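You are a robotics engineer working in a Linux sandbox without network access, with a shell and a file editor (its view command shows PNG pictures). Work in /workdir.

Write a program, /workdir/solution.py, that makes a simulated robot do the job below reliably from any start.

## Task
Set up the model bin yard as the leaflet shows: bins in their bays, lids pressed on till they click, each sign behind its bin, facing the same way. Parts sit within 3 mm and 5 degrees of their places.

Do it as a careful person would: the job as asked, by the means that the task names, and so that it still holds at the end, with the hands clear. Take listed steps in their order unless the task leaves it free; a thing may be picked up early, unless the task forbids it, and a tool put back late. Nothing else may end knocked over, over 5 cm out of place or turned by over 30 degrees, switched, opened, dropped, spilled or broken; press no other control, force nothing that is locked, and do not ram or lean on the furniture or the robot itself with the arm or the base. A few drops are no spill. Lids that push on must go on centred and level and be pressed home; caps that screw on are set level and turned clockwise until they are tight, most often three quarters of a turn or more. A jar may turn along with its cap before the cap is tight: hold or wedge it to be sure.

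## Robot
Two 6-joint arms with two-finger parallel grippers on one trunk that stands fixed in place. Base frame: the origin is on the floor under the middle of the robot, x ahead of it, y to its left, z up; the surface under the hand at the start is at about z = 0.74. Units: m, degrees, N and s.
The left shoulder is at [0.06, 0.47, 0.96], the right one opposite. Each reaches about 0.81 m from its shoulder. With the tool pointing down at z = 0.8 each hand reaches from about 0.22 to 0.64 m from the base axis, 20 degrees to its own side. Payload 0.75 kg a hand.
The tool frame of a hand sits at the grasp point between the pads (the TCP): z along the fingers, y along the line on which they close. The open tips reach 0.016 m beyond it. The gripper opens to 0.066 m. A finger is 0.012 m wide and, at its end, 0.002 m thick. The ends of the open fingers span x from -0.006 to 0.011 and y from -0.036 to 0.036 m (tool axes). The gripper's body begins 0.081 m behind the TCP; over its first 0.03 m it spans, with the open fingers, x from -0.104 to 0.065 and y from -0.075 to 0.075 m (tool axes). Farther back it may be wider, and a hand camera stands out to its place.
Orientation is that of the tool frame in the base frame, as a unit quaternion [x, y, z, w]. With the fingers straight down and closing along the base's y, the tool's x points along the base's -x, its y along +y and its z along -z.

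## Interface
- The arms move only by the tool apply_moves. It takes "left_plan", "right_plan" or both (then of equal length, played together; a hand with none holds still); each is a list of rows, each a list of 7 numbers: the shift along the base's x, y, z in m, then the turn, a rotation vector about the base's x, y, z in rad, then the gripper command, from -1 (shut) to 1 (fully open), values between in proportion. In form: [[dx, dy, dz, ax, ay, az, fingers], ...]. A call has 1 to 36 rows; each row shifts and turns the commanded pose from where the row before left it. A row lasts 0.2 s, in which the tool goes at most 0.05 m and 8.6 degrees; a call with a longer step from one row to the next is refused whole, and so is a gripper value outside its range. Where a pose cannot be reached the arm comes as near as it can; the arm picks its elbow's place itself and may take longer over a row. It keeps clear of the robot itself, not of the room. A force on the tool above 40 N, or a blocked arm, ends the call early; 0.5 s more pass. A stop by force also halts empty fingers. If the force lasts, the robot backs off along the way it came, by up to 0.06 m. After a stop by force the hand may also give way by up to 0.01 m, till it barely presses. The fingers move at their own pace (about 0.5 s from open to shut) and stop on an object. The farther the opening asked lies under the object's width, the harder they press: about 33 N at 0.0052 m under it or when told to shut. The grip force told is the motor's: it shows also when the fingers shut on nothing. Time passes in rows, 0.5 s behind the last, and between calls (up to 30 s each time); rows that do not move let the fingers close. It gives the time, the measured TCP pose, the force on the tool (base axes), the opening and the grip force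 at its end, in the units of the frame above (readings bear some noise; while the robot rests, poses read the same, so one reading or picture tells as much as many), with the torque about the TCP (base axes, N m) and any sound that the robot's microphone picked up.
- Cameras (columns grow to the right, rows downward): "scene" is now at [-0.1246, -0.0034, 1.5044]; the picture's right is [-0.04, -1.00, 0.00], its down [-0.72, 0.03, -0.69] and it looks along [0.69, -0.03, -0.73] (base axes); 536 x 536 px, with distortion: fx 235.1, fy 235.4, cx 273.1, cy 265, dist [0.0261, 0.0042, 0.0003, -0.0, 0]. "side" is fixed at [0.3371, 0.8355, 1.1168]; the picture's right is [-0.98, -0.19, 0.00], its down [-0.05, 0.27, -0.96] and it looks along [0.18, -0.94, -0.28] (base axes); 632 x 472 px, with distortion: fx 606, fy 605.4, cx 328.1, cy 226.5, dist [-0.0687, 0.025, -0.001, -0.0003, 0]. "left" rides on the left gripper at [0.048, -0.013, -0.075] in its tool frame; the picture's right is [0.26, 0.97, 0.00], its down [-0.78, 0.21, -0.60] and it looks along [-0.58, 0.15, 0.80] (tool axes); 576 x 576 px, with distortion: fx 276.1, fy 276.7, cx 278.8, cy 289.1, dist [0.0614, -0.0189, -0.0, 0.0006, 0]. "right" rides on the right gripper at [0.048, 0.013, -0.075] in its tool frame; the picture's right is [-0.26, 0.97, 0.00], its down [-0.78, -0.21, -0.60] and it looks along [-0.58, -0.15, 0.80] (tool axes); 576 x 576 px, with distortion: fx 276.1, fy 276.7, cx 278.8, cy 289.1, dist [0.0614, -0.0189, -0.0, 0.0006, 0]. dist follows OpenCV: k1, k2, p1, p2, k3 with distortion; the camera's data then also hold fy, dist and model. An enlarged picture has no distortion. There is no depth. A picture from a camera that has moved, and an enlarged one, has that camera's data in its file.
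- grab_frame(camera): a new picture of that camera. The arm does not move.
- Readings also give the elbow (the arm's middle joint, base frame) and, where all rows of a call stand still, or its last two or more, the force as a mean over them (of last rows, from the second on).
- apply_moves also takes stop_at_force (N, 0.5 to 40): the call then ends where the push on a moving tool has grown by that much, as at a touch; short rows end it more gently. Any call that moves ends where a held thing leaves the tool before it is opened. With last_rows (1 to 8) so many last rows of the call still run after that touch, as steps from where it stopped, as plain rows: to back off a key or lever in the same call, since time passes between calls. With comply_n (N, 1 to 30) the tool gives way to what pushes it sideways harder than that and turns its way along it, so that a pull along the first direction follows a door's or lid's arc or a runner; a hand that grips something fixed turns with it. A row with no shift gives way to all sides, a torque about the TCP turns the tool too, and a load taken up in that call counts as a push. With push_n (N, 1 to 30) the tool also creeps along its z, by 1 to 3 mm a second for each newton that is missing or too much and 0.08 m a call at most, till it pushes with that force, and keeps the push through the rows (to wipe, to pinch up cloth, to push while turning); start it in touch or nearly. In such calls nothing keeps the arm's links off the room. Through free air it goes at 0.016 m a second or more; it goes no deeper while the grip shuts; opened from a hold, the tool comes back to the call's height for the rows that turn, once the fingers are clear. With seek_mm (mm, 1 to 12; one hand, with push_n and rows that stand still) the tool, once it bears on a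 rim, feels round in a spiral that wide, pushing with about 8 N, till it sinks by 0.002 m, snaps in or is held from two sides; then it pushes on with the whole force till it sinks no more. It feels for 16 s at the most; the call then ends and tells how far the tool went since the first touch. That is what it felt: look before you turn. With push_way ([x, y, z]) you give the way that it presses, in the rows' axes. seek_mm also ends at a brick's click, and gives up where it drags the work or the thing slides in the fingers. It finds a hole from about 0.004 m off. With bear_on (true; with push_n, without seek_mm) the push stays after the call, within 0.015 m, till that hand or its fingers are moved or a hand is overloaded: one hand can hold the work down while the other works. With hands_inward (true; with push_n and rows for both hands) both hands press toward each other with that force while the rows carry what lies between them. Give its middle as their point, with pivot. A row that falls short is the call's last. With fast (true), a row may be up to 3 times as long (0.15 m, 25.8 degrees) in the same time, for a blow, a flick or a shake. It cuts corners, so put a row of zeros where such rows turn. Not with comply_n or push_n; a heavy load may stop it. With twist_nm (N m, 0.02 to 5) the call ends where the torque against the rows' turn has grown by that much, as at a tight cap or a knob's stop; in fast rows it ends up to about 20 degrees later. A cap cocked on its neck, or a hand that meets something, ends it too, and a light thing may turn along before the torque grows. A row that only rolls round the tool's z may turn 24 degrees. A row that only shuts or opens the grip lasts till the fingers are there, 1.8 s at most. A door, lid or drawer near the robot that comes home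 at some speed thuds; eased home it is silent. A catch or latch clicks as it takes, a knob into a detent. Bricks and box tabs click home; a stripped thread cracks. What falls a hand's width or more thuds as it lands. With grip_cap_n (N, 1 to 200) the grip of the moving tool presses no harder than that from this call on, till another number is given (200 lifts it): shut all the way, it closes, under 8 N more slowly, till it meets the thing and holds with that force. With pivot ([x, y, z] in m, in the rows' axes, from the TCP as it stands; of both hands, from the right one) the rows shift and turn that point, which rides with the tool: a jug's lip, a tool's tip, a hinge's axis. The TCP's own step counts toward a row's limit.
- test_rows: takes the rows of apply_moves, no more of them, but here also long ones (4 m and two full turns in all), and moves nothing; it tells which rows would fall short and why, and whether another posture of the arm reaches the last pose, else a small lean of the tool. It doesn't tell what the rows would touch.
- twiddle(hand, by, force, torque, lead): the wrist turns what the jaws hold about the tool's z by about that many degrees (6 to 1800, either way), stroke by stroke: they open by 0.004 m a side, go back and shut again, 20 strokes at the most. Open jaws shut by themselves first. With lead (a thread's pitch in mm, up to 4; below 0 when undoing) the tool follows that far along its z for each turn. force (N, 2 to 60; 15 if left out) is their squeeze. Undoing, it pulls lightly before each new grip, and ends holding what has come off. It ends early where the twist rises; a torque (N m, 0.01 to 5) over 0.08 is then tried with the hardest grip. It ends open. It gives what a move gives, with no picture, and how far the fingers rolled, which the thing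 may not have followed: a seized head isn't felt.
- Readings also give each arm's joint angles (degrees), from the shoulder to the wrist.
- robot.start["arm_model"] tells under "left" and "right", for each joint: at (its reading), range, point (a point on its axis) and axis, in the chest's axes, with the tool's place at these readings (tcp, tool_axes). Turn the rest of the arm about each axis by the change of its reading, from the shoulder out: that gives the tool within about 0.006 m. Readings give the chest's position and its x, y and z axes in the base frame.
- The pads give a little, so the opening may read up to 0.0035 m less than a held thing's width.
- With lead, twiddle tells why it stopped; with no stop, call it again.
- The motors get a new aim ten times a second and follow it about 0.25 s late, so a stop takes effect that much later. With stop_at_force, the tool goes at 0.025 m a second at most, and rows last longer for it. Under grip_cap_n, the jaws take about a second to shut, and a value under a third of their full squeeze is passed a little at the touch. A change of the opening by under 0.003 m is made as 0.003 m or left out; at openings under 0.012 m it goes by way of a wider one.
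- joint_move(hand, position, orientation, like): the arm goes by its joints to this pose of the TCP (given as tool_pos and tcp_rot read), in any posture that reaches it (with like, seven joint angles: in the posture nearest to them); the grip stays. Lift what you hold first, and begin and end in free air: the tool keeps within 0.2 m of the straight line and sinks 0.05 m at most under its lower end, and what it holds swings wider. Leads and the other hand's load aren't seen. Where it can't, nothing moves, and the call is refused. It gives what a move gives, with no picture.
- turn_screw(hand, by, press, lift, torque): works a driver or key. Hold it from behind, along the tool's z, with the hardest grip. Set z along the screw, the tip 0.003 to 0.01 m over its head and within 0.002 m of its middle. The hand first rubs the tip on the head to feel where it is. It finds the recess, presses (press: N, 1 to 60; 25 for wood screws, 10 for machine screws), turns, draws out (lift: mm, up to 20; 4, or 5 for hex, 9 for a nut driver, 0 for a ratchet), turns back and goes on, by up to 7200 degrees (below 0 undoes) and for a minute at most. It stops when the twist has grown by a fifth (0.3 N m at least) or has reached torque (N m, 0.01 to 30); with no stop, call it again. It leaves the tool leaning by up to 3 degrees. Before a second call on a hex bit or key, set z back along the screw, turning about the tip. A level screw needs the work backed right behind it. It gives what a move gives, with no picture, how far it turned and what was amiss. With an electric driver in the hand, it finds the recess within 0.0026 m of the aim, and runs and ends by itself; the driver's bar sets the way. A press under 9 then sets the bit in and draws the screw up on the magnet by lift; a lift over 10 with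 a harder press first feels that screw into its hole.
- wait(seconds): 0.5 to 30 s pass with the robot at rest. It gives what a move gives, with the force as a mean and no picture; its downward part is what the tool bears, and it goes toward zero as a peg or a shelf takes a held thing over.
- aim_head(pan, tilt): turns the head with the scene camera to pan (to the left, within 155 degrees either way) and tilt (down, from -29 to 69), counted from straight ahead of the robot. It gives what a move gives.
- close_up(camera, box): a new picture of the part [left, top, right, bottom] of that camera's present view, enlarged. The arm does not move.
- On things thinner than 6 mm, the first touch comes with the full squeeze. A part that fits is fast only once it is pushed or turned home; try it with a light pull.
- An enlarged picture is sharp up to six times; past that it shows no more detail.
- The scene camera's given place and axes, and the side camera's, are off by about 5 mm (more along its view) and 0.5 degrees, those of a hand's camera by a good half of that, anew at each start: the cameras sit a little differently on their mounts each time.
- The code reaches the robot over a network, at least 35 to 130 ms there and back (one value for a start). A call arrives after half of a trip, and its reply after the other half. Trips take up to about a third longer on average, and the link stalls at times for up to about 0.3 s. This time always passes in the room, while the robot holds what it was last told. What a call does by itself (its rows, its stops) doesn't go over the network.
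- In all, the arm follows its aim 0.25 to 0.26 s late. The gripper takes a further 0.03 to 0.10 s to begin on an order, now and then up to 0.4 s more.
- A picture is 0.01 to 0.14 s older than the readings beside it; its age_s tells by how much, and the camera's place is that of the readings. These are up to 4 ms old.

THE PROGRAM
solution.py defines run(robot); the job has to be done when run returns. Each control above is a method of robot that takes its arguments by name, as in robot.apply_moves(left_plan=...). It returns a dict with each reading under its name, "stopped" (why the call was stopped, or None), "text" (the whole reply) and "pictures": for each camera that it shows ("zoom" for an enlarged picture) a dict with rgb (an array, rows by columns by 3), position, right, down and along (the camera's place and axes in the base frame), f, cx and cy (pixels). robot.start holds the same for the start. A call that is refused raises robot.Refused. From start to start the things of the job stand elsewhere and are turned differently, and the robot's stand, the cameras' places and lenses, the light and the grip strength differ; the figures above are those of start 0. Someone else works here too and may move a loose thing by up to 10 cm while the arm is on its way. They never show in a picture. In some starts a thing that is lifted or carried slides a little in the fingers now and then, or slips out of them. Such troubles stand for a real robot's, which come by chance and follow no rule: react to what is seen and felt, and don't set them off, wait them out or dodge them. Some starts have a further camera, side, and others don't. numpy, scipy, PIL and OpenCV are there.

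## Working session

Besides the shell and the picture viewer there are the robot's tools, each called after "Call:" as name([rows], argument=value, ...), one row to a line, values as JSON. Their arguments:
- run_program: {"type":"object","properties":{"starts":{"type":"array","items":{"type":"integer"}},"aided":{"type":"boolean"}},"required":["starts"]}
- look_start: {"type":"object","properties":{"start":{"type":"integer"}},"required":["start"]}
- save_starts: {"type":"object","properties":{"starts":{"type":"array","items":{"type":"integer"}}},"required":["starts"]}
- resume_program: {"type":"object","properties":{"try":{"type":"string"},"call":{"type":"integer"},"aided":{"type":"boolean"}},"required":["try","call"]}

Start 0 reads:
t: 0.0
left_tool_pos: [0.3414, 0.0873, 0.9751]
left_tcp_rot: [0.002, 1.0, 0.007, -0.004]
left_ft_force: [-0.1, 0.7, -0.6]
left_ft_torque: [0.01, 0.01, -0.02]
left_gripper_width: 0.066
left_grip_force: 0.1
left_joint angles: [53.7, 24.8, 0.0, 71.4, 0.0, 84.8, 53.4]
left_elbow: [0.1668, 0.3251, 1.2071]
right_tool_pos: [0.3582, -0.2753, 1.093]
right_tcp_rot: [-0.002, 1.0, -0.004, -0.006]
right_ft_force: [0.0, 0.2, -0.6]
right_ft_torque: [-0.02, 0.01, -0.01]
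right_gripper_width: 0.066
right_grip_force: 0.0
right_joint angles: [33.1, 0.3, 0.0, 83.4, 0.0, 97.2, 32.9]
right_elbow: [0.111, -0.4369, 1.26]
chest position: [-0.0, 0.0, 0.9601]
chest axes: [[1.0, 0.0, 0.0], [0.0, 1.0, 0.0], [0.0, 0.0, 1.0]]
head pan, tilt: [-2.4, 46.5]
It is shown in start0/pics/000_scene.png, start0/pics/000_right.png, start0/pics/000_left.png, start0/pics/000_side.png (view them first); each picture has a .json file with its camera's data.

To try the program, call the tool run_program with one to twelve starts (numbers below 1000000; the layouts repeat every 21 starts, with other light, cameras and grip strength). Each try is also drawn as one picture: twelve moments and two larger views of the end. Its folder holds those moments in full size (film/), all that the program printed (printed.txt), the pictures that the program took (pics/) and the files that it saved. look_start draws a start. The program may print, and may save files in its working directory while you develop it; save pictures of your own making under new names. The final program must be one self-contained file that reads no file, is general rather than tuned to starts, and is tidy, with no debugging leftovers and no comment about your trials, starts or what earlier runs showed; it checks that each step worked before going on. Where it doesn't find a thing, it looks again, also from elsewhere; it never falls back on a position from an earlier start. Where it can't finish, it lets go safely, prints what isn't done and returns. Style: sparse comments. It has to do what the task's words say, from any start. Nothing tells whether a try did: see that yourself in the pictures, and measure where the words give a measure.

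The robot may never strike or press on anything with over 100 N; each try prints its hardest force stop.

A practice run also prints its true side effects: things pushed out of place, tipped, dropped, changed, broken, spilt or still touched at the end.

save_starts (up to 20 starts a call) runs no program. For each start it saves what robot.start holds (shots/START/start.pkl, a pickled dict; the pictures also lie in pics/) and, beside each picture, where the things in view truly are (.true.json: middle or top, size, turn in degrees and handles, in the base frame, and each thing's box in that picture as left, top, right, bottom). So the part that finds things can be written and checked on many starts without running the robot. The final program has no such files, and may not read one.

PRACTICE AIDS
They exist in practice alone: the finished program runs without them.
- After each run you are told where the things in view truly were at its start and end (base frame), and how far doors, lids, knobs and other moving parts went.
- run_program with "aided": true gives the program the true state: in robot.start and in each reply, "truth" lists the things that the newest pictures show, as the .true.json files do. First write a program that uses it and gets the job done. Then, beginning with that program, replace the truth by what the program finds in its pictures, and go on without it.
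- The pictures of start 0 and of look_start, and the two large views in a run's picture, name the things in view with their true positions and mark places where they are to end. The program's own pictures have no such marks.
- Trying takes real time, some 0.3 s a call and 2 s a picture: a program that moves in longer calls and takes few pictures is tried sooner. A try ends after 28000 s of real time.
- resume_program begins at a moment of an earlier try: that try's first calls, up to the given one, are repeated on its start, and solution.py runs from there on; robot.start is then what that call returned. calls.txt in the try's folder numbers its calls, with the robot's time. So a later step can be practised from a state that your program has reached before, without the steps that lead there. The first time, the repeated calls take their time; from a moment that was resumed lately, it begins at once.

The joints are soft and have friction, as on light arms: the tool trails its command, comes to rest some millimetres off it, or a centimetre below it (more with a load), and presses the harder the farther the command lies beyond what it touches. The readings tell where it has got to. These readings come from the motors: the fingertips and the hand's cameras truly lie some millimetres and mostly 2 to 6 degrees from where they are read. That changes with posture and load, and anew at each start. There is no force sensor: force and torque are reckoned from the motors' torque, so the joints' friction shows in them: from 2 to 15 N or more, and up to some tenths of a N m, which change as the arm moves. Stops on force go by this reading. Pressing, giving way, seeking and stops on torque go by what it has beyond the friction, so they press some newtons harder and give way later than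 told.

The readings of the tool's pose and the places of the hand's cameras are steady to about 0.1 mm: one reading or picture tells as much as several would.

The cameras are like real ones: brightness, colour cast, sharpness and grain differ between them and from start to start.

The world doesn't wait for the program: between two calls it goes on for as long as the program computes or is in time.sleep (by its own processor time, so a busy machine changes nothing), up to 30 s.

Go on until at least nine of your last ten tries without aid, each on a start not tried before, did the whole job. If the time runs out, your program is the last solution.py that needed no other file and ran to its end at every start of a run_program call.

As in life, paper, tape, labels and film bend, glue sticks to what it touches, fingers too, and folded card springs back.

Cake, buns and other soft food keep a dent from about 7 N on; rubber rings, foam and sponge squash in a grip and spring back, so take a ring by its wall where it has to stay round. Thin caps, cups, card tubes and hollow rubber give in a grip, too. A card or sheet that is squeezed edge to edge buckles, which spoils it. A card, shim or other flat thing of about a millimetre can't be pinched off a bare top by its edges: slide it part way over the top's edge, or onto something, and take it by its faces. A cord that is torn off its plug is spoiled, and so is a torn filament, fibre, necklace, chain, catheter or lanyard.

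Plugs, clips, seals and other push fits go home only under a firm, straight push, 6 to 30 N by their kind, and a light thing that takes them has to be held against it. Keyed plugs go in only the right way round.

```bash
cd /workdir; ls -laR . | head -50; cat start0/pics/*.json; nproc; free -g; python3 -V; pip list 2>/dev/null
```

```text
.:
total 16
drwxr-xr-x  4 agent agent 4096 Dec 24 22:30 .
drwxr-xr-x 22 root  root  4096 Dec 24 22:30 ..
drwxr-xr-x  2 agent agent 4096 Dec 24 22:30 pics
drwxr-xr-x  3 agent agent 4096 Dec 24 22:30 start0

./pics:
total 8
drwxr-xr-x 2 agent agent 4096 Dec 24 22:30 .
drwxr-xr-x 4 agent agent 4096 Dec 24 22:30 ..

./start0:
total 12
drwxr-xr-x 3 agent agent 4096 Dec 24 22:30 .
drwxr-xr-x 4 agent agent 4096 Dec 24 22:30 ..
drwxr-xr-x 2 agent agent 4096 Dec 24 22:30 pics

./start0/pics:
total 1740
drwxr-xr-x 2 agent agent   4096 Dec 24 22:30 .
drwxr-xr-x 3 agent agent   4096 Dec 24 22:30 ..
-rw-r--r-- 1 agent agent    271 Jan  1  1970 000_left.json
-rw-r--r-- 1 agent agent 468494 Jan  1  1970 000_left.png
-rw-r--r-- 1 agent agent    276 Jan  1  1970 000_right.json
-rw-r--r-- 1 agent agent 448658 Jan  1  1970 000_right.png
-rw-r--r-- 1 agent agent    275 Jan  1  1970 000_scene.json
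-rw-r--r-- 1 agent agent 402776 Jan  1  1970 000_scene.png
-rw-r--r-- 1 agent agent    277 Jan  1  1970 000_side.json
-rw-r--r-- 1 agent agent 428485 Jan  1  1970 000_side.png
{"position": [0.2934, 0.0735, 1.0501], "right": [-0.252, 0.9675, 0.016], "down": [0.7823, 0.194, 0.5919], "along": [0.5696, 0.1617, -0.8059], "f": 276.1, "cx": 278.8, "cy": 289.1, "fy": 276.7, "dist": [0.0614, -0.0189, -0.0, 0.0006, 0], "model": "radial", "age_s": 0.037}{"position": [0.3108, -0.2612, 1.1683], "right": [0.2524, 0.9676, -0.0115], "down": [0.784, -0.1975, 0.5885], "along": [0.5671, -0.1575, -0.8084], "f": 276.1, "cx": 278.8, "cy": 289.1, "fy": 276.7, "dist": [0.0614, -0.0189, -0.0, 0.0006, 0], "model": "radial", "age_s": 0.034}{"position": [-0.1246, -0.0034, 1.5044], "right": [-0.0415, -0.9991, 0.0], "down": [-0.725, 0.0301, -0.6881], "along": [0.6875, -0.0286, -0.7256], "f": 235.1, "cx": 273.1, "cy": 265.0, "fy": 235.4, "dist": [0.0261, 0.0042, 0.0003, -0.0, 0], "model": "radial", "age_s": 0.047}{"position": [0.3371, 0.8355, 1.1168], "right": [-0.9817, -0.1902, 0.0], "down": [-0.0523, 0.2701, -0.9614], "along": [0.1829, -0.9439, -0.2751], "f": 606.0, "cx": 328.1, "cy": 226.5, "fy": 605.4, "dist": [-0.0687, 0.025, -0.001, -0.0003, 0], "model": "radial", "age_s": 0.026}2
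               total        used        free      shared  buff/cache   available
Mem:               3           0           3           0           0           3
Swap:              0           0           0
Python 3.13.15
```

View /workdir/start0/pics/000_scene.png

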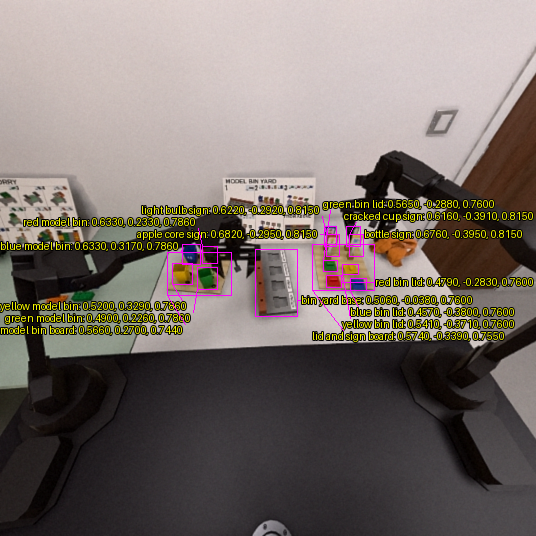

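View /workdir/start0/pics/000_right.png

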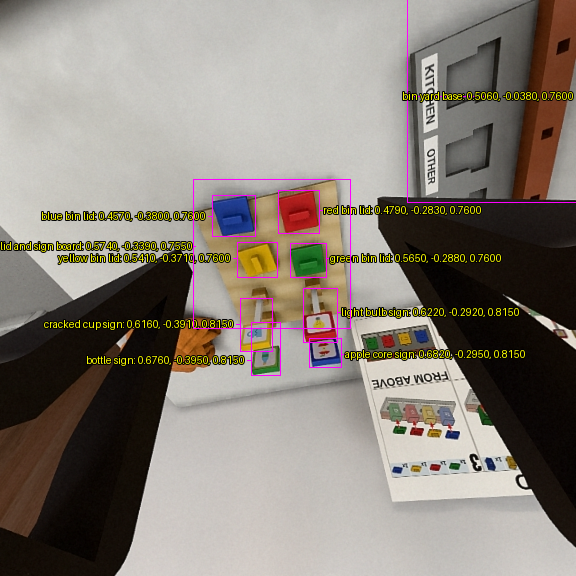

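View /workdir/start0/pics/000_left.png

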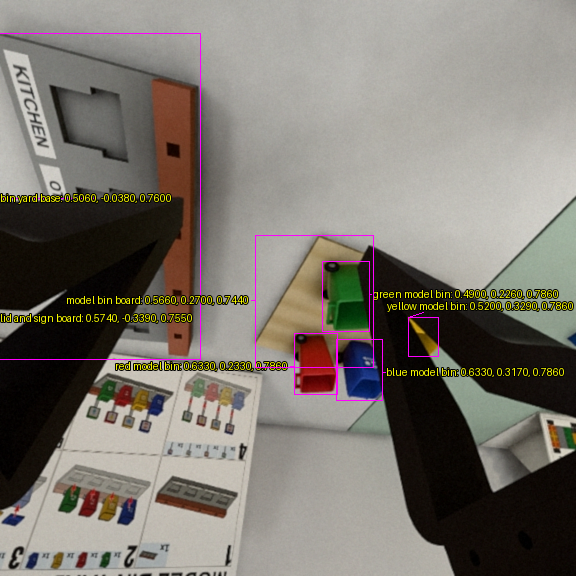

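View /workdir/start0/pics/000_side.png

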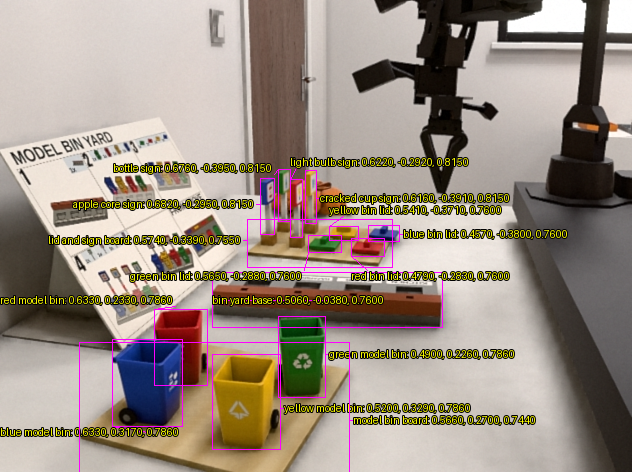

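Call:
save_starts(starts=[0,1,2,3,4,5,6,7,8,9,10,11,12,13,14,15,16,17,18,19])

```text
shots/0: start.pkl, pics/000_scene.true.json, pics/000_right.true.json, pics/000_left.true.json, pics/000_side.true.json
shots/1: start.pkl, pics/000_scene.true.json, pics/000_right.true.json, pics/000_left.true.json, pics/000_side.true.json
shots/2: start.pkl, pics/000_scene.true.json, pics/000_right.true.json, pics/000_left.true.json, pics/000_side.true.json
shots/3: start.pkl, pics/000_scene.true.json, pics/000_right.true.json, pics/000_left.true.json, pics/000_side.true.json
shots/4: start.pkl, pics/000_scene.true.json, pics/000_right.true.json, pics/000_left.true.json, pics/000_side.true.json
shots/5: start.pkl, pics/000_scene.true.json, pics/000_right.true.json, pics/000_left.true.json, pics/000_side.true.json
shots/6: start.pkl, pics/000_scene.true.json, pics/000_right.true.json, pics/000_left.true.json, pics/000_side.true.json
shots/7: start.pkl, pics/000_scene.true.json, pics/000_right.true.json, pics/000_left.true.json, pics/000_side.true.json
shots/8: start.pkl, pics/000_scene.true.json, pics/000_right.true.json, pics/000_left.true.json, pics/000_side.true.json
shots/9: start.pkl, pics/000_scene.true.json, pics/000_right.true.json, pics/000_left.true.json, pics/000_side.true.json
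shots/10: start.pkl, pics/000_scene.true.json, pics/000_right.true.json, pics/000_left.true.json, pics/000_side.true.json
shots/11: start.pkl, pics/000_scene.true.json, pics/000_right.true.json, pics/000_left.true.json, pics/000_side.true.json
shots/12: start.pkl, pics/000_scene.true.json, pics/000_right.true.json, pics/000_left.true.json, pics/000_side.true.json
shots/13: start.pkl, pics/000_scene.true.json, pics/000_right.true.json, pics/000_left.true.json, pics/000_side.true.json
shots/14: start.pkl, pics/000_scene.true.json, pics/000_right.true.json, pics/000_left.true.json, pics/000_side.true.json
shots/15: start.pkl, pics/000_scene.true.json, pics/000_right.true.json, pics/000_left.true.json, pics/000_side.true.json
shots/16: start.pkl, pics/000_scene.true.json, pics/000_right.true.json, pics/000_left.true.json, pics/000_side.true.json
shots/17: start.pkl, pics/000_scene.true.json, pics/000_right.true.json, pics/000_left.true.json, pics/000_side.true.json
shots/18: start.pkl, pics/000_scene.true.json, pics/000_right.true.json, pics/000_left.true.json, pics/000_side.true.json
shots/19: start.pkl, pics/000_scene.true.json, pics/000_right.true.json, pics/000_left.true.json, pics/000_side.true.json
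```

```bash
cd /workdir; ls -R shots | head -40; cat shots/0/pics/*true.json | head -150; python3 -c "
import numpy, scipy, cv2, PIL; print(numpy.__version__, scipy.__version__, cv2.__version__, PIL.__version__)"; python3 -c "import matplotlib"; python3 -c "import numba"; which gcc g++
```

```text
shots:
0
1
10
11
12
13
14
15
16
17
18
19
2
3
4
5
6
7
8
9

shots/0:
pics
start.pkl

shots/0/pics:
000_left.json
000_left.png
000_left.true.json
000_right.json
000_right.png
000_right.true.json
000_scene.json
000_scene.png
000_scene.true.json
000_side.json
000_side.png
000_side.true.json

{"time_s": 0.0, "things": [{"name": "bin yard base", "centre": [0.506, -0.038, 0.76], "size": [0.336, 0.144, 0.04], "yaw": 4.0, "tilt": 0, "foot_top_z": [0.74, 0.78], "box": [-9, 33, 200, 359]}, {"name": "blue model bin", "centre": [0.633, 0.317, 0.786], "size": [0.052, 0.06, 0.076], "yaw": -90.0, "tilt": 0, "foot_top_z": [0.748, 0.824], "box": [336, 339, 382, 400]}, {"name": "apple core sign", "centre": [0.682, -0.295, 0.815], "size": [0.046, 0.012, 0.13], "yaw": -93.0, "tilt": 0, "foot_top_z": [0.75, 0.88]}, {"name": "yellow model bin", "centre": [0.52, 0.329, 0.786], "size": [0.052, 0.06, 0.076], "yaw": -178.0, "tilt": 0, "foot_top_z": [0.748, 0.824], "box": [408, 317, 438, 356]}, {"name": "cracked cup sign", "centre": [0.616, -0.391, 0.815], "size": [0.046, 0.012, 0.13], "yaw": -93.0, "tilt": 0, "foot_top_z": [0.75, 0.88]}, {"name": "red model bin", "centre": [0.633, 0.233, 0.786], "size": [0.052, 0.06, 0.076], "yaw": -163.0, "tilt": 0, "foot_top_z": [0.748, 0.824], "box": [294, 333, 337, 394]}, {"name": "light bulb sign", "centre": [0.622, -0.292, 0.815], "size": [0.046, 0.012, 0.13], "yaw": -93.0, "tilt": 0, "foot_top_z": [0.75, 0.88]}, {"name": "green model bin", "centre": [0.49, 0.226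, 0.786], "size": [0.052, 0.06, 0.076], "yaw": -162.0, "tilt": 0, "foot_top_z": [0.748, 0.824], "box": [322, 261, 369, 331]}, {"name": "bottle sign", "centre": [0.676, -0.395, 0.815], "size": [0.046, 0.012, 0.13], "yaw": -93.0, "tilt": 0, "foot_top_z": [0.75, 0.88]}, {"name": "blue bin lid", "centre": [0.457, -0.38, 0.76], "size": [0.053, 0.055, 0.024], "yaw": -97.0, "tilt": 0, "foot_top_z": [0.748, 0.772]}, {"name": "yellow bin lid", "centre": [0.541, -0.371, 0.76], "size": [0.053, 0.055, 0.024], "yaw": 2.0, "tilt": 0, "foot_top_z": [0.748, 0.772]}, {"name": "red bin lid", "centre": [0.479, -0.283, 0.76], "size": [0.053, 0.055, 0.024], "yaw": -93.0, "tilt": 0, "foot_top_z": [0.748, 0.772]}, {"name": "green bin lid", "centre": [0.565, -0.288, 0.76], "size": [0.053, 0.055, 0.024], "yaw": -93.0, "tilt": 0, "foot_top_z": [0.748, 0.772]}, {"name": "model bin board", "centre": [0.566, 0.27, 0.744], "size": [0.22, 0.22, 0.008], "yaw": -98.0, "tilt": 0, "foot_top_z": [0.74, 0.748], "box": [255, 235, 373, 367]}, {"name": "lid and sign board", "centre": [0.574, -0.339, 0.755], "size": [0.22, 0.26, 0.03], "yaw": -93.0, "tilt": 0, "foot_top_z": [0.74, 0.77], "box": [-19, 309, -9, 331]}]}{"time_s": 0.0, "things": [{"name": "bin yard base", "centre": [0.506, -0.038, 0.76], "size": [0.336, 0.144, 0.04], "yaw": 4.0, "tilt": 0, "foot_top_z": [0.74, 0.78], "box": [407, -11, 578, 202]}, {"name": "blue model bin", "centre": [0.633, 0.317, 0.786], "size": [0.052, 0.06, 0.076], "yaw": -90.0, "tilt": 0, "foot_top_z": [0.748, 0.824]}, {"name": "apple core sign", "centre": [0.682, -0.295, 0.815], "size": [0.046, 0.012, 0.13], "yaw": -93.0, "tilt": 0, "foot_top_z": [0.75, 0.88], "box": [309, 338, 341, 367]}, {"name": "yellow model bin", "centre": [0.52, 0.329, 0.786], "size": [0.052, 0.06, 0.076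], "yaw": -178.0, "tilt": 0, "foot_top_z": [0.748, 0.824]}, {"name": "cracked cup sign", "centre": [0.616, -0.391, 0.815], "size": [0.046, 0.012, 0.13], "yaw": -93.0, "tilt": 0, "foot_top_z": [0.75, 0.88], "box": [240, 298, 272, 351]}, {"name": "red model bin", "centre": [0.633, 0.233, 0.786], "size": [0.052, 0.06, 0.076], "yaw": -163.0, "tilt": 0, "foot_top_z": [0.748, 0.824]}, {"name": "light bulb sign", "centre": [0.622, -0.292, 0.815], "size": [0.046, 0.012, 0.13], "yaw": -93.0, "tilt": 0, "foot_top_z": [0.75, 0.88], "box": [303, 288, 337, 342]}, {"name": "green model bin", "centre": [0.49, 0.226, 0.786], "size": [0.052, 0.06, 0.076], "yaw": -162.0, "tilt": 0, "foot_top_z": [0.748, 0.824]}, {"name": "bottle sign", "centre": [0.676, -0.395, 0.815], "size": [0.046, 0.012, 0.13], "yaw": -93.0, "tilt": 0, "foot_top_z": [0.75, 0.88], "box": [251, 322, 280, 375]}, {"name": "blue bin lid", "centre": [0.457, -0.38, 0.76], "size": [0.053, 0.055, 0.024], "yaw": -97.0, "tilt": 0, "foot_top_z": [0.748, 0.772], "box": [212, 195, 255, 236]}, {"name": "yellow bin lid", "centre": [0.541, -0.371, 0.76], "size": [0.053, 0.055, 0.024], "yaw": 2.0, "tilt": 0, "foot_top_z": [0.748, 0.772], "box": [237, 242, 277, 277]}, {"name": "red bin lid", "centre": [0.479, -0.283, 0.76], "size": [0.053, 0.055, 0.024], "yaw": -93.0, "tilt": 0, "foot_top_z": [0.748, 0.772], "box": [278, 190, 319, 233]}, {"name": "green bin lid", "centre": [0.565, -0.288, 0.76], "size": [0.053, 0.055, 0.024], "yaw": -93.0, "tilt": 0, "foot_top_z": [0.748, 0.772], "box": [290, 243, 326, 277]}, {"name": "model bin board", "centre": [0.566, 0.27, 0.744], "size": [0.22, 0.22, 0.008], "yaw": -98.0, "tilt": 0, "foot_top_z": [0.74, 0.748]}, {"name": "lid and sign board", "centre": [0.574, -0.339, 0.755], "size": [0.22, 0.26, 0.03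], "yaw": -93.0, "tilt": 0, "foot_top_z": [0.74, 0.77], "box": [193, 179, 350, 328]}]}{"time_s": 0.0, "things": [{"name": "bin yard base", "centre": [0.506, -0.038, 0.76], "size": [0.336, 0.144, 0.04], "yaw": 4.0, "tilt": 0, "foot_top_z": [0.74, 0.78], "box": [255, 249, 297, 316]}, {"name": "blue model bin", "centre": [0.633, 0.317, 0.786], "size": [0.052, 0.06, 0.076], "yaw": -90.0, "tilt": 0, "foot_top_z": [0.748, 0.824], "box": [182, 244, 200, 264]}, {"name": "apple core sign", "centre": [0.682, -0.295, 0.815], "size": [0.046, 0.012, 0.13], "yaw": -93.0, "tilt": 0, "foot_top_z": [0.75, 0.88], "box": [324, 226, 336, 246]}, {"name": "yellow model bin", "centre": [0.52, 0.329, 0.786], "size": [0.052, 0.06, 0.076], "yaw": -178.0, "tilt": 0, "foot_top_z": [0.748, 0.824], "box": [172, 263, 192, 284]}, {"name": "cracked cup sign", "centre": [0.616, -0.391, 0.815], "size": [0.046, 0.012, 0.13], "yaw": -93.0, "tilt": 0, "foot_top_z": [0.75, 0.88], "box": [349, 234, 363, 256]}, {"name": "red model bin", "centre": [0.633, 0.233, 0.786], "size": [0.052, 0.06, 0.076], "yaw": -163.0, "tilt": 0, "foot_top_z": [0.748, 0.824], "box": [202, 246, 217, 263]}, {"name": "light bulb sign", "centre": [0.622, -0.292, 0.815], "size": [0.046, 0.012, 0.13], "yaw": -93.0, "tilt": 0, "foot_top_z": [0.75, 0.88], "box": [326, 234, 339, 256]}, {"name": "green model bin", "centre": [0.49, 0.226, 0.786], "size": [0.052, 0.06, 0.076], "yaw": -162.0, "tilt": 0, "foot_top_z": [0.748, 0.824], "box": [197, 267, 217, 289]}, {"name": "bottle sign", "centre": [0.676, -0.395, 0.815], "size": [0.046, 0.012, 0.13], "yaw": -93.0, "tilt": 0, "foot_top_z": [0.75, 0.88], "box": [346, 226, 360, 246]}, {"name": "blue bin lid", "centre": [0.457, -0.38, 0.76], "size": [0.053, 0.055, 0.024], "yaw": -97.0, "tilt": 0, "foot_top_z":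 [0.748, 0.772], "box": [350, 278, 366, 290]}, {"name": "yellow bin lid", "centre": [0.541, -0.371, 0.76], "size": [0.053, 0.055, 0.024], "yaw": 2.0, "tilt": 0, "foot_top_z": [0.748, 0.772], "box": [342, 264, 358, 274]}, {"name": "red bin lid", "centre": [0.479, -0.283, 0.76], "size": [0.053, 0.055, 0.024], "yaw": -93.0, "tilt": 0, "foot_top_z": [0.748, 0.772], "box": [326, 275, 341, 287]}, {"name": "green bin lid", "centre": [0.565, -0.288, 0.76], "size": [0.053, 0.055, 0.024], "yaw": -93.0, "tilt": 0, "foot_top_z": [0.748, 0.772], "box": [323, 260, 337, 271]}, {"name": "model bin board", "centre": [0.566, 0.27, 0.744], "size": [0.22, 0.22, 0.008], "yaw": -98.0, "tilt": 0, "foot_top_z": [0.74, 0.748], "box": [167, 252, 231, 295]}, {"name": "lid and sign board", "centre": [0.574, -0.339, 0.755], "size": [0.22, 0.26, 0.03], "yaw": -93.0, "tilt": 0, "foot_top_z": [0.74, 0.77], "box": [312, 244, 374, 290]}]}{"time_s": 0.0, "things": [{"name": "bin yard base", "centre": [0.506, -0.038, 0.76], "size": [0.336, 0.144, 0.04], "yaw": 4.0, "tilt": 0, "foot_top_z": [0.74, 0.78], "box": [212, 272, 442, 327]}, {"name": "blue model bin", "centre": [0.633, 0.317, 0.786], "size": [0.052, 0.06, 0.076], "yaw": -90.0, "tilt": 0, "foot_top_z": [0.748, 0.824], "box": [112, 339, 182, 426]}, {"name": "apple core sign", "centre": [0.682, -0.295, 0.815], "size": [0.046, 0.012, 0.13], "yaw": -93.0, "tilt": 0, "foot_top_z": [0.75, 0.88], "box": [260, 178, 274, 234]}, {"name": "yellow model bin", "centre": [0.52, 0.329, 0.786], "size": [0.052, 0.06, 0.076], "yaw": -178.0, "tilt": 0, "foot_top_z": [0.748, 0.824], "box": [212, 354, 280, 449]}, {"name": "cracked cup sign", "centre": [0.616, -0.391, 0.815], "size": [0.046, 0.012, 0.13], "yaw": -93.0, "tilt": 0, "foot_top_z": [0.75, 0.88], "box": [305,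 170, 316, 223]}, {"name": "red model bin", "centre": [0.633, 0.233, 0.786], "size": [0.052, 0.06, 0.076], "yaw": -163.0, "tilt": 0, "foot_top_z": [0.748, 0.824], "box": [154, 309, 207, 385]}, {"name": "light bulb sign", "centre": [0.622, -0.292, 0.815], "size": [0.046, 0.012, 0.13], "yaw": -93.0, "tilt": 0, "foot_top_z": [0.75, 0.88], "box": [290, 179, 302, 237]}, {"name": "green model bin", "centre": [0.49, 0.226, 0.786], "size": [0.052, 0.06, 0.076], "yaw": -162.0, "tilt": 0, "foot_top_z": [0.748, 0.824], "box": [278, 316, 325, 397]}, {"name": "bottle sign", "centre": [0.676, -0.395, 0.815], "size": [0.046, 0.012, 0.13], "yaw": -93.0, "tilt": 0, "foot_top_z": [0.75, 0.88], "box": [278, 169, 290, 221]}, {"name": "blue bin lid", "centre": [0.457, -0.38, 0.76], "size": [0.053, 0.055, 0.024], "yaw": -97.0, "tilt": 0, "foot_top_z": [0.748, 0.772], "box": [368, 225, 399, 241]}, {"name": "yellow bin lid", "centre": [0.541, -0.371, 0.76], "size": [0.053, 0.055, 0.024], "yaw": 2.0, "tilt": 0, "foot_top_z": [0.748, 0.772], "box": [329, 226, 358, 240]}, {"name": "red bin lid", "centre": [0.479, -0.283, 0.76], "size": [0.053, 0.055, 0.024], "yaw": -93.0, "tilt": 0, "foot_top_z": [0.748, 0.772], "box": [351, 238, 384, 256]}, {"name": "green bin lid", "centre": [0.565, -0.288, 0.76], "size": [0.053, 0.055, 0.024], "yaw": -93.0, "tilt": 0, "foot_top_z": [0.748, 0.772], "box": [308, 235, 341, 252]}, {"name": "model bin board", "centre": [0.566, 0.27, 0.744], "size": [0.22, 0.22, 0.008], "yaw": -98.0, "tilt": 0, "foot_top_z": [0.74, 0.748], "box": [79, 342, 349, 477]}, {"name": "lid and sign board", "centre": [0.574, -0.339, 0.755], "size": [0.22, 0.26, 0.03], "yaw": -93.0, "tilt": 0, "foot_top_z": [0.74, 0.77], "box": [247, 219, 392, 267]}]}2.3.5 1.16.1 4.12.0 12.3.0Traceback (most recent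 call last):
  File "<string>", line 1, in <module>
    import matplotlib
ModuleNotFoundError: No module named 'matplotlib'
Traceback (most recent call last):
  File "<string>", line 1, in <module>
    import numba
ModuleNotFoundError: No module named 'numba'
which: no gcc in (/usr/local/sbin:/usr/local/bin:/usr/sbin:/usr/bin:/sbin:/bin)
which: no g++ in (/usr/local/sbin:/usr/local/bin:/usr/sbin:/usr/bin:/sbin:/bin)
```

Call:
save_starts(starts=[20,21,22,23,24,25,26,27,28,29,30,31,32,33,34,35,36,37,38,39])

```text
shots/20: start.pkl, pics/000_scene.true.json, pics/000_right.true.json, pics/000_left.true.json, pics/000_side.true.json
shots/21: start.pkl, pics/000_scene.true.json, pics/000_right.true.json, pics/000_left.true.json, pics/000_side.true.json
shots/22: start.pkl, pics/000_scene.true.json, pics/000_right.true.json, pics/000_left.true.json, pics/000_side.true.json
shots/23: start.pkl, pics/000_scene.true.json, pics/000_right.true.json, pics/000_left.true.json, pics/000_side.true.json
shots/24: start.pkl, pics/000_scene.true.json, pics/000_right.true.json, pics/000_left.true.json, pics/000_side.true.json
shots/25: start.pkl, pics/000_scene.true.json, pics/000_right.true.json, pics/000_left.true.json, pics/000_side.true.json
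shots/26: start.pkl, pics/000_scene.true.json, pics/000_right.true.json, pics/000_left.true.json, pics/000_side.true.json
shots/27: start.pkl, pics/000_scene.true.json, pics/000_right.true.json, pics/000_left.true.json, pics/000_side.true.json
shots/28: start.pkl, pics/000_scene.true.json, pics/000_right.true.json, pics/000_left.true.json, pics/000_side.true.json
shots/29: start.pkl, pics/000_scene.true.json, pics/000_right.true.json, pics/000_left.true.json, pics/000_side.true.json
shots/30: start.pkl, pics/000_scene.true.json, pics/000_right.true.json, pics/000_left.true.json, pics/000_side.true.json
shots/31: start.pkl, pics/000_scene.true.json, pics/000_right.true.json, pics/000_left.true.json, pics/000_side.true.json
shots/32: start.pkl, pics/000_scene.true.json, pics/000_right.true.json, pics/000_left.true.json, pics/000_side.true.json
shots/33: start.pkl, pics/000_scene.true.json, pics/000_right.true.json, pics/000_left.true.json, pics/000_side.true.json
shots/34: start.pkl, pics/000_scene.true.json, pics/000_right.true.json, pics/000_left.true.json, pics/000_side.true.json
shots/35: start.pkl, pics/000_scene.true.json, pics/000_right.true.json, pics/000_left.true.json, pics/000_side.true.json
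shots/36: start.pkl, pics/000_scene.true.json, pics/000_right.true.json, pics/000_left.true.json, pics/000_side.true.json
shots/37: start.pkl, pics/000_scene.true.json, pics/000_right.true.json, pics/000_left.true.json, pics/000_side.true.json
shots/38: start.pkl, pics/000_scene.true.json, pics/000_right.true.json, pics/000_left.true.json, pics/000_side.true.json
shots/39: start.pkl, pics/000_scene.true.json, pics/000_right.true.json, pics/000_left.true.json, pics/000_side.true.json
```

```bash
cd /workdir; cat > /tmp/a.py <<'E'
import pickle,json,glob,numpy as np
s=pickle.load(open('shots/0/start.pkl','rb'))
for k,v in s.items():
    if k=='pictures':
        for c,p in v.items(): print(c,{a:(b if a!='rgb' else b.shape) for a,b in p.items()})
    else: print(k,':',v)
for i in range(21):
    T={}
    for f in glob.glob(f'shots/{i}/pics/*.true.json'):
        for t in json.load(open(f))['things']: T[t['name']]=t
    s=pickle.load(open(f'shots/{i}/start.pkl','rb'))
    print('---',i,list(s['pictures']),s['left_tool_pos'],s['right_tool_pos'],s['chest position'] if 'chest position' in s else '')
    for n in sorted(T):
        t=T[n]; print('   ',n,t['centre'],t['size'],t['yaw'],t['foot_top_z'])
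E
python3 /tmp/a.py | head -150
```

```text
stopped : None
text : t: 0.0
left_tool_pos: [0.3414, 0.0873, 0.9751]
left_tcp_rot: [0.002, 1.0, 0.007, -0.004]
left_ft_force: [-0.1, 0.7, -0.6]
left_ft_torque: [0.01, 0.01, -0.02]
left_gripper_width: 0.066
left_grip_force: 0.1
left_joint angles: [53.7, 24.8, 0.0, 71.4, 0.0, 84.8, 53.4]
left_elbow: [0.1668, 0.3251, 1.2071]
right_tool_pos: [0.3582, -0.2753, 1.093]
right_tcp_rot: [-0.002, 1.0, -0.004, -0.006]
right_ft_force: [0.0, 0.2, -0.6]
right_ft_torque: [-0.02, 0.01, -0.01]
right_gripper_width: 0.066
right_grip_force: 0.0
right_joint angles: [33.1, 0.3, 0.0, 83.4, 0.0, 97.2, 32.9]
right_elbow: [0.111, -0.4369, 1.26]
chest position: [-0.0, 0.0, 0.9601]
chest axes: [[1.0, 0.0, 0.0], [0.0, 1.0, 0.0], [0.0, 0.0, 1.0]]
head pan, tilt: [-2.4, 46.5]
t : 0.0
left_tool_pos : [0.3414, 0.0873, 0.9751]
left_tcp_rot : [0.002, 1.0, 0.007, -0.004]
left_ft_force : [-0.1, 0.7, -0.6]
left_ft_torque : [0.01, 0.01, -0.02]
left_gripper_width : 0.066
left_grip_force : 0.1
left_joint angles : [53.7, 24.8, 0.0, 71.4, 0.0, 84.8, 53.4]
left_elbow : [0.1668, 0.3251, 1.2071]
right_tool_pos : [0.3582, -0.2753, 1.093]
right_tcp_rot : [-0.002, 1.0, -0.004, -0.006]
right_ft_force : [0.0, 0.2, -0.6]
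right_ft_torque : [-0.02, 0.01, -0.01]
right_gripper_width : 0.066
right_grip_force : 0.0
right_joint angles : [33.1, 0.3, 0.0, 83.4, 0.0, 97.2, 32.9]
right_elbow : [0.111, -0.4369, 1.26]
chest position : [-0.0, 0.0, 0.9601]
chest axes : [[1.0, 0.0, 0.0], [0.0, 1.0, 0.0], [0.0, 0.0, 1.0]]
head pan, tilt : [-2.4, 46.5]
scene {'position': array([-0.1246, -0.0034,  1.5044]), 'right': array([-0.0415, -0.9991,  0.    ]), 'down': array([-0.725 ,  0.0301, -0.6881]), 'along': array([ 0.6875, -0.0286, -0.7256]), 'f': 235.1, 'cx': 273.1, 'cy': 265.0, 'fy': 235.4, 'dist': array([ 0.0261,  0.0042,  0.0003, -0.    ,  0.    ]), 'model': 'radial', 'age_s': 0.047, 'rgb': (536, 536, 3)}
right {'position': array([ 0.3108, -0.2612,  1.1683]), 'right': array([ 0.2524,  0.9676, -0.0115]), 'down': array([ 0.784 , -0.1975,  0.5885]), 'along': array([ 0.5671, -0.1575, -0.8084]), 'f': 276.1, 'cx': 278.8, 'cy': 289.1, 'fy': 276.7, 'dist': array([ 0.0614, -0.0189, -0.    ,  0.0006,  0.    ]), 'model': 'radial', 'age_s': 0.034, 'rgb': (576, 576, 3)}
left {'position': array([0.2934, 0.0735, 1.0501]), 'right': array([-0.252 ,  0.9675,  0.016 ]), 'down': array([0.7823, 0.194 , 0.5919]), 'along': array([ 0.5696,  0.1617, -0.8059]), 'f': 276.1, 'cx': 278.8, 'cy': 289.1, 'fy': 276.7, 'dist': array([ 0.0614, -0.0189, -0.    ,  0.0006,  0.    ]), 'model': 'radial', 'age_s': 0.037, 'rgb': (576, 576, 3)}
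side {'position': array([0.3371, 0.8355, 1.1168]), 'right': array([-0.9817, -0.1902,  0.    ]), 'down': array([-0.0523,  0.2701, -0.9614]), 'along': array([ 0.1829, -0.9439, -0.2751]), 'f': 606.0, 'cx': 328.1, 'cy': 226.5, 'fy': 605.4, 'dist': array([-0.0687,  0.025 , -0.001 , -0.0003,  0.    ]), 'model': 'radial', 'age_s': 0.026, 'rgb': (472, 632, 3)}
arm_model : {'left': {'at': [53.69, 24.83, 0.0, 71.37, -0.01, 84.77, 53.4], 'range': [[-175.0, 175.0], [-104.0, 70.0], [0.0, 0.0], [2.0, 178.0], [-175.0, 175.0], [-105.0, 126.0], [-175.0, 175.0]], 'point': [[0.06, 0.47, -0.048], [0.06, 0.47, 0.0], [0.06, 0.47, 0.0], [0.1666, 0.3249, 0.2472], [0.2844, 0.1647, 0.2256], [0.3432, 0.0846, 0.2148], [0.3422, 0.0861, 0.1101]], 'axis': [[0.0, 0.0, -1.0], [0.8058, 0.5922, 0.0], [0.0, 0.0, 0.0], [0.8058, 0.5922, 0.0], [-0.5888, 0.8011, 0.1081], [0.8058, 0.5922, 0.0001], [0.01, -0.0137, 0.9999]], 'slides': [False, False, False, False, False, False, False], 'tcp': [0.3413, 0.0874, 0.0151], 'tool_axes': [[-0.9999, 0.0042, 0.0092], [0.0043, 0.9999, 0.0137], [-0.0092, 0.0137, -0.9999]]}, 'right': {'at': [33.14, 0.28, 0.0, 83.38, -0.02, 97.24, 32.89], 'range': [[-175.0, 175.0], [-104.0, 70.0], [0.0, 0.0], [2.0, 178.0], [-175.0, 175.0], [-105.0, 126.0], [-175.0, 175.0]], 'point': [[0.06, -0.47, -0.048], [0.06, -0.47, 0.0], [0.06, -0.47, 0.0], [0.1111, -0.4366, 0.2997], [0.2776, -0.328, 0.3218], [0.3608, -0.2736, 0.3328], [0.3594, -0.2746, 0.2281]], 'axis': [[0.0, 0.0, 1.0], [-0.5467, 0.8373, 0.0], [0.0, 0.0, 0.0], [-0.5467, 0.8373, 0.0], [0.8322, 0.5433, 0.1104], [-0.5467, 0.8374, -0.0003], [-0.013, -0.0088, -0.9999]], 'slides': [False, False, False, False, False, False, False], 'tcp': [0.3583, -0.2754, 0.1331], 'tool_axes': [[-0.9999, -0.0034, 0.0122], [-0.0035, 1.0, -0.0088], [-0.0122, -0.0088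, -0.9999]]}}
--- 0 ['scene', 'right', 'left', 'side'] [0.3414, 0.0873, 0.9751] [0.3582, -0.2753, 1.093] [-0.0, 0.0, 0.9601]
    apple core sign [0.682, -0.295, 0.815] [0.046, 0.012, 0.13] -93.0 [0.75, 0.88]
    bin yard base [0.506, -0.038, 0.76] [0.336, 0.144, 0.04] 4.0 [0.74, 0.78]
    blue bin lid [0.457, -0.38, 0.76] [0.053, 0.055, 0.024] -97.0 [0.748, 0.772]
    blue model bin [0.633, 0.317, 0.786] [0.052, 0.06, 0.076] -90.0 [0.748, 0.824]
    bottle sign [0.676, -0.395, 0.815] [0.046, 0.012, 0.13] -93.0 [0.75, 0.88]
    cracked cup sign [0.616, -0.391, 0.815] [0.046, 0.012, 0.13] -93.0 [0.75, 0.88]
    green bin lid [0.565, -0.288, 0.76] [0.053, 0.055, 0.024] -93.0 [0.748, 0.772]
    green model bin [0.49, 0.226, 0.786] [0.052, 0.06, 0.076] -162.0 [0.748, 0.824]
    lid and sign board [0.574, -0.339, 0.755] [0.22, 0.26, 0.03] -93.0 [0.74, 0.77]
    light bulb sign [0.622, -0.292, 0.815] [0.046, 0.012, 0.13] -93.0 [0.75, 0.88]
    model bin board [0.566, 0.27, 0.744] [0.22, 0.22, 0.008] -98.0 [0.74, 0.748]
    red bin lid [0.479, -0.283, 0.76] [0.053, 0.055, 0.024] -93.0 [0.748, 0.772]
    red model bin [0.633, 0.233, 0.786] [0.052, 0.06, 0.076] -163.0 [0.748, 0.824]
    yellow bin lid [0.541, -0.371, 0.76] [0.053, 0.055, 0.024] 2.0 [0.748, 0.772]
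    yellow model bin [0.52, 0.329, 0.786] [0.052, 0.06, 0.076] -178.0 [0.748, 0.824]
--- 1 ['scene', 'right', 'left', 'side'] [0.3866, 0.6273, 1.0267] [0.4148, -0.4133, 1.0334] [0.0, 0.0, 0.9601]
    apple core sign [0.69, -0.352, 0.815] [0.046, 0.012, 0.13] -90.0 [0.75, 0.88]
    bin yard base [0.558, -0.085, 0.76] [0.336, 0.144, 0.04] -87.0 [0.74, 0.78]
    blue bin lid [0.469, -0.452, 0.76] [0.053, 0.055, 0.024] -120.0 [0.748, 0.772]
    blue model bin [0.634, 0.297, 0.786] [0.052, 0.06, 0.076] 83.0 [0.748, 0.824]
    blue two-by-two brick [0.511, 0.633, 0.752] [0.032, 0.032, 0.023] -92.0 [0.74, 0.763]
    bottle sign [0.69, -0.452, 0.815] [0.046, 0.012, 0.13] -90.0 [0.75, 0.88]
    cracked cup sign [0.63, -0.452, 0.815] [0.046, 0.012, 0.13] -90.0 [0.75, 0.88]
    green bin lid [0.56, -0.371, 0.76] [0.053, 0.055, 0.024] -17.0 [0.748, 0.772]
    green model bin [0.525, 0.204, 0.786] [0.052, 0.06, 0.076] 110.0 [0.748, 0.824]
    green two-by-four brick [0.451, 0.65, 0.752] [0.064, 0.032, 0.023] 91.0 [0.74, 0.763]
    lid and sign board [0.585, -0.402, 0.755] [0.22, 0.26, 0.03] -90.0 [0.74, 0.77]
    light bulb sign [0.63, -0.352, 0.815] [0.046, 0.012, 0.13] -90.0 [0.75, 0.88]
    red bin lid [0.486, -0.352, 0.76] [0.053, 0.055, 0.024] -90.0 [0.748, 0.772]
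    red model bin [0.64, 0.184, 0.786] [0.052, 0.06, 0.076] -1.0 [0.748, 0.824]
    yellow bin lid [0.573, -0.452, 0.76] [0.053, 0.055, 0.024] -90.0 [0.748, 0.772]
    yellow model bin [0.542, 0.297, 0.786] [0.052, 0.06, 0.076] -176.0 [0.748, 0.824]
--- 2 ['scene', 'right', 'left', 'side'] [0.3914, 0.1437, 0.9752] [0.3689, -0.1942, 1.0105] [-0.0001, 0.0, 0.9597]
    apple core sign [0.688, -0.193, 0.815] [0.046, 0.012, 0.13] -90.0 [0.75, 0.88]
    bin yard base [0.499, 0.061, 0.76] [0.336, 0.144, 0.04] -32.0 [0.74, 0.78]
    blue bin lid [0.484, -0.292, 0.76] [0.053, 0.055, 0.024] -90.0 [0.748, 0.772]
    blue model bin [0.613, 0.43, 0.786] [0.052, 0.06, 0.076] -69.0 [0.748, 0.824]
    bottle sign [0.688, -0.293, 0.815] [0.046, 0.012, 0.13] -90.0 [0.75, 0.88]
    cracked cup sign [0.628, -0.293, 0.815] [0.046, 0.012, 0.13] -90.0 [0.75, 0.88]
    green bin lid [0.572, -0.192, 0.76] [0.053, 0.055, 0.024] -90.0 [0.748, 0.772]
    green model bin [0.531, 0.296, 0.786] [0.052, 0.06, 0.076] -87.0 [0.748, 0.824]
    lid and sign board [0.583, -0.242, 0.755] [0.22, 0.26, 0.03] -90.0 [0.74, 0.77]
    light bulb sign [0.628, -0.193, 0.815] [0.046, 0.012, 0.13] -90.0 [0.75, 0.88]
    model bin board [0.568, 0.362, 0.744] [0.22, 0.22, 0.008] -77.0 [0.74, 0.748]
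    red bin lid [0.485, -0.192, 0.76] [0.053, 0.055, 0.024] -90.0 [0.748, 0.772]
    red model bin [0.633, 0.325, 0.786] [0.052, 0.06, 0.076] 18.0 [0.748, 0.824]
    yellow bin lid [0.571, -0.292, 0.76] [0.053, 0.055, 0.024] -90.0 [0.748, 0.772]
    yellow model bin [0.51, 0.419, 0.786] [0.052, 0.06, 0.076] 124.0 [0.748, 0.824]
--- 3 ['scene', 'right', 'left', 'side'] [0.3499, 0.0353, 0.9739] [0.4519, -0.3559, 1.0348] [0.0, -0.0, 0.96]
    apple core sign [0.69, -0.349, 0.815] [0.046, 0.012, 0.13] -90.0 [0.75, 0.88]
    bin yard base [0.602, -0.091, 0.76] [0.336, 0.144, 0.04] -93.0 [0.74, 0.78]
    blue bin lid [0.471, -0.439, 0.76] [0.053, 0.055, 0.024] -134.0 [0.748, 0.772]
    blue model bin [0.642, 0.304, 0.786] [0.052, 0.06, 0.076] -81.0 [0.748, 0.824]
    bottle sign [0.689, -0.449, 0.815] [0.046, 0.012, 0.13] -90.0 [0.75, 0.88]
    cracked cup sign [0.629, -0.449, 0.815] [0.046, 0.012, 0.13] -90.0 [0.75, 0.88]
    green bin lid [0.573, -0.349, 0.76] [0.053, 0.055, 0.024] -90.0 [0.748, 0.772]
    green model bin [0.533, 0.192, 0.786] [0.052, 0.06, 0.076] -99.0 [0.748, 0.824]
    lid and sign board [0.584, -0.399, 0.755] [0.22, 0.26, 0.03] -90.0 [0.74, 0.77]
    light bulb sign [0.63, -0.349, 0.815] [0.046, 0.012, 0.13] -90.0 [0.75, 0.88]
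    model bin board [0.584, 0.248, 0.744] [0.22, 0.22, 0.008] -89.0 [0.74, 0.748]
    red bin lid [0.486, -0.349, 0.76] [0.053, 0.055, 0.024] -90.0 [0.748, 0.772]
    red model bin [0.622, 0.186, 0.786] [0.052, 0.06, 0.076] 112.0 [0.748, 0.824]
    yellow bin lid [0.573, -0.449, 0.76] [0.053, 0.055, 0.024] -90.0 [0.748, 0.772]
    yellow model bin [0.529, 0.298, 0.786] [0.052, 0.06, 0.076] -169.0 [0.748, 0.824]
--- 4 ['scene', 'right', 'left', 'side'] [0.342, 0.0845, 0.975] [0.2664, -0.7687, 1.0537] [0.0001, -0.0, 0.9599]
    apple core sign [0.69, -0.302, 0.815] [0.046, 0.012, 0.13] -90.0 [0.75, 0.88]
    bin yard base [0.558, -0.04, 0.76] [0.336, 0.144, 0.04] 57.0 [0.74, 0.78]
    blue bin lid [0.486, -0.402, 0.76] [0.053, 0.055, 0.024] -90.0 [0.748, 0.772]
    blue model bin [0.638, 0.36, 0.786] [0.052, 0.06, 0.076] -75.0 [0.748, 0.824]
    bottle sign [0.69, -0.402, 0.815] [0.046, 0.012, 0.13] -90.0 [0.75, 0.88]
    cracked cup sign [0.63, -0.402, 0.815] [0.046, 0.012, 0.13] -90.0 [0.75, 0.88]
    green bin lid [0.573, -0.302, 0.76] [0.053, 0.055, 0.024] -90.0 [0.748, 0.772]
    green model bin [0.542, 0.236, 0.786] [0.052, 0.06, 0.076] -93.0 [0.748, 0.824]
    light bulb sign [0.63, -0.302, 0.815] [0.046, 0.012, 0.13] -90.0 [0.75, 0.88]
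    model bin board [0.586, 0.298, 0.744] [0.22, 0.22, 0.008] -83.0 [0.74, 0.748]
    red bin lid [0.486, -0.302, 0.76] [0.053, 0.055, 0.024] -90.0 [0.748, 0.772]
    red model bin [0.647, 0.254, 0.786] [0.052, 0.06, 0.076] 12.0 [0.748, 0.824]
    yellow bin lid [0.573, -0.402, 0.76] [0.053, 0.055, 0.024] -90.0 [0.748, 0.772]
    yellow model bin [0.526, 0.342, 0.786] [0.052, 0.06, 0.076] -163.0 [0.748, 0.824]
--- 5 ['scene', 'right', 'left', 'side'] [0.3436, 0.0787, 1.0326] [0.336, -0.2488, 1.0922] [0.0001, -0.0001, 0.9599]
    apple core sign [0.69, -0.302, 0.815] [0.046, 0.012, 0.13] -90.0 [0.75, 0.88]
    bin yard base [0.499, -0.047, 0.76] [0.336, 0.144, 0.04] -49.0 [0.74, 0.78]
    blue bin lid [0.487, -0.402, 0.76] [0.053, 0.055, 0.024] -90.0 [0.748, 0.772]
    blue model bin [0.642, 0.351, 0.786] [0.052, 0.06, 0.076] -123.0 [0.748, 0.824]
    bottle sign [0.69, -0.402, 0.815] [0.046, 0.012, 0.13] -90.0 [0.75, 0.88]
    cracked cup sign [0.63, -0.402, 0.815] [0.046, 0.012, 0.13] -90.0 [0.75, 0.88]
    green bin lid [0.574, -0.302, 0.76] [0.053, 0.055, 0.024] -90.0 [0.748, 0.772]
    green model bin [0.532, 0.209, 0.786] [0.052, 0.06, 0.076] 157.0 [0.748, 0.824]
    lid and sign board [0.585, -0.352, 0.755] [0.22, 0.26, 0.03] -90.0 [0.74, 0.77]
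    light bulb sign [0.63, -0.302, 0.815] [0.046, 0.012, 0.13] -90.0 [0.75, 0.88]
    model bin board [0.581, 0.284, 0.744] [0.22, 0.22, 0.008] -89.0 [0.74, 0.748]
    red bin lid [0.487, -0.302, 0.76] [0.053, 0.055, 0.024] -90.0 [0.748, 0.772]
    red model bin [0.636, 0.234, 0.786] [0.052, 0.06, 0.076] 6.0 [0.748, 0.824]
    yellow bin lid [0.582, -0.387, 0.76] [0.053, 0.055, 0.024] -7.0 [0.748, 0.772]
    yellow model bin [0.556, 0.325, 0.786] [0.052, 0.06, 0.076] 173.0 [0.748, 0.824]
--- 6 ['scene', 'right', 'left', 'side'] [0.2836, 0.0509, 1.0596] [0.3187, -0.271, 1.1056] [-0.0001, -0.0002, 0.96]
    apple core sign [0.677, -0.293, 0.815] [0.046, 0.012, 0.13] -93.0 [0.75, 0.88]
    bin yard base [0.522, -0.011, 0.76] [0.336, 0.144, 0.04] -160.0 [0.74, 0.78]
    blue bin lid [0.469, -0.384, 0.76] [0.053, 0.055, 0.024] -93.0 [0.748, 0.772]
    blue model bin [0.64, 0.319, 0.786] [0.052, 0.06, 0.076] -74.0 [0.748, 0.824]
    bottle sign [0.672, -0.393, 0.815] [0.046, 0.012, 0.13] -93.0 [0.75, 0.88]
    cracked cup sign [0.613, -0.39, 0.815] [0.046, 0.012, 0.13] -93.0 [0.75, 0.88]
    green bin lid [0.55, -0.298, 0.76] [0.053, 0.055, 0.024] -105.0 [0.748, 0.772]Traceback (most recent call last):
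  File "/tmp/a.py", line 14, in <module>
    t=T[n]; print('   ',n,t['centre'],t['size'],t['yaw'],t['foot_top_z'])
                                      ~^^^^^^^^
KeyError: 'size'
Exception ignored on flushing sys.stdout:
BrokenPipeError: [Errno 32] Broken pipe
```

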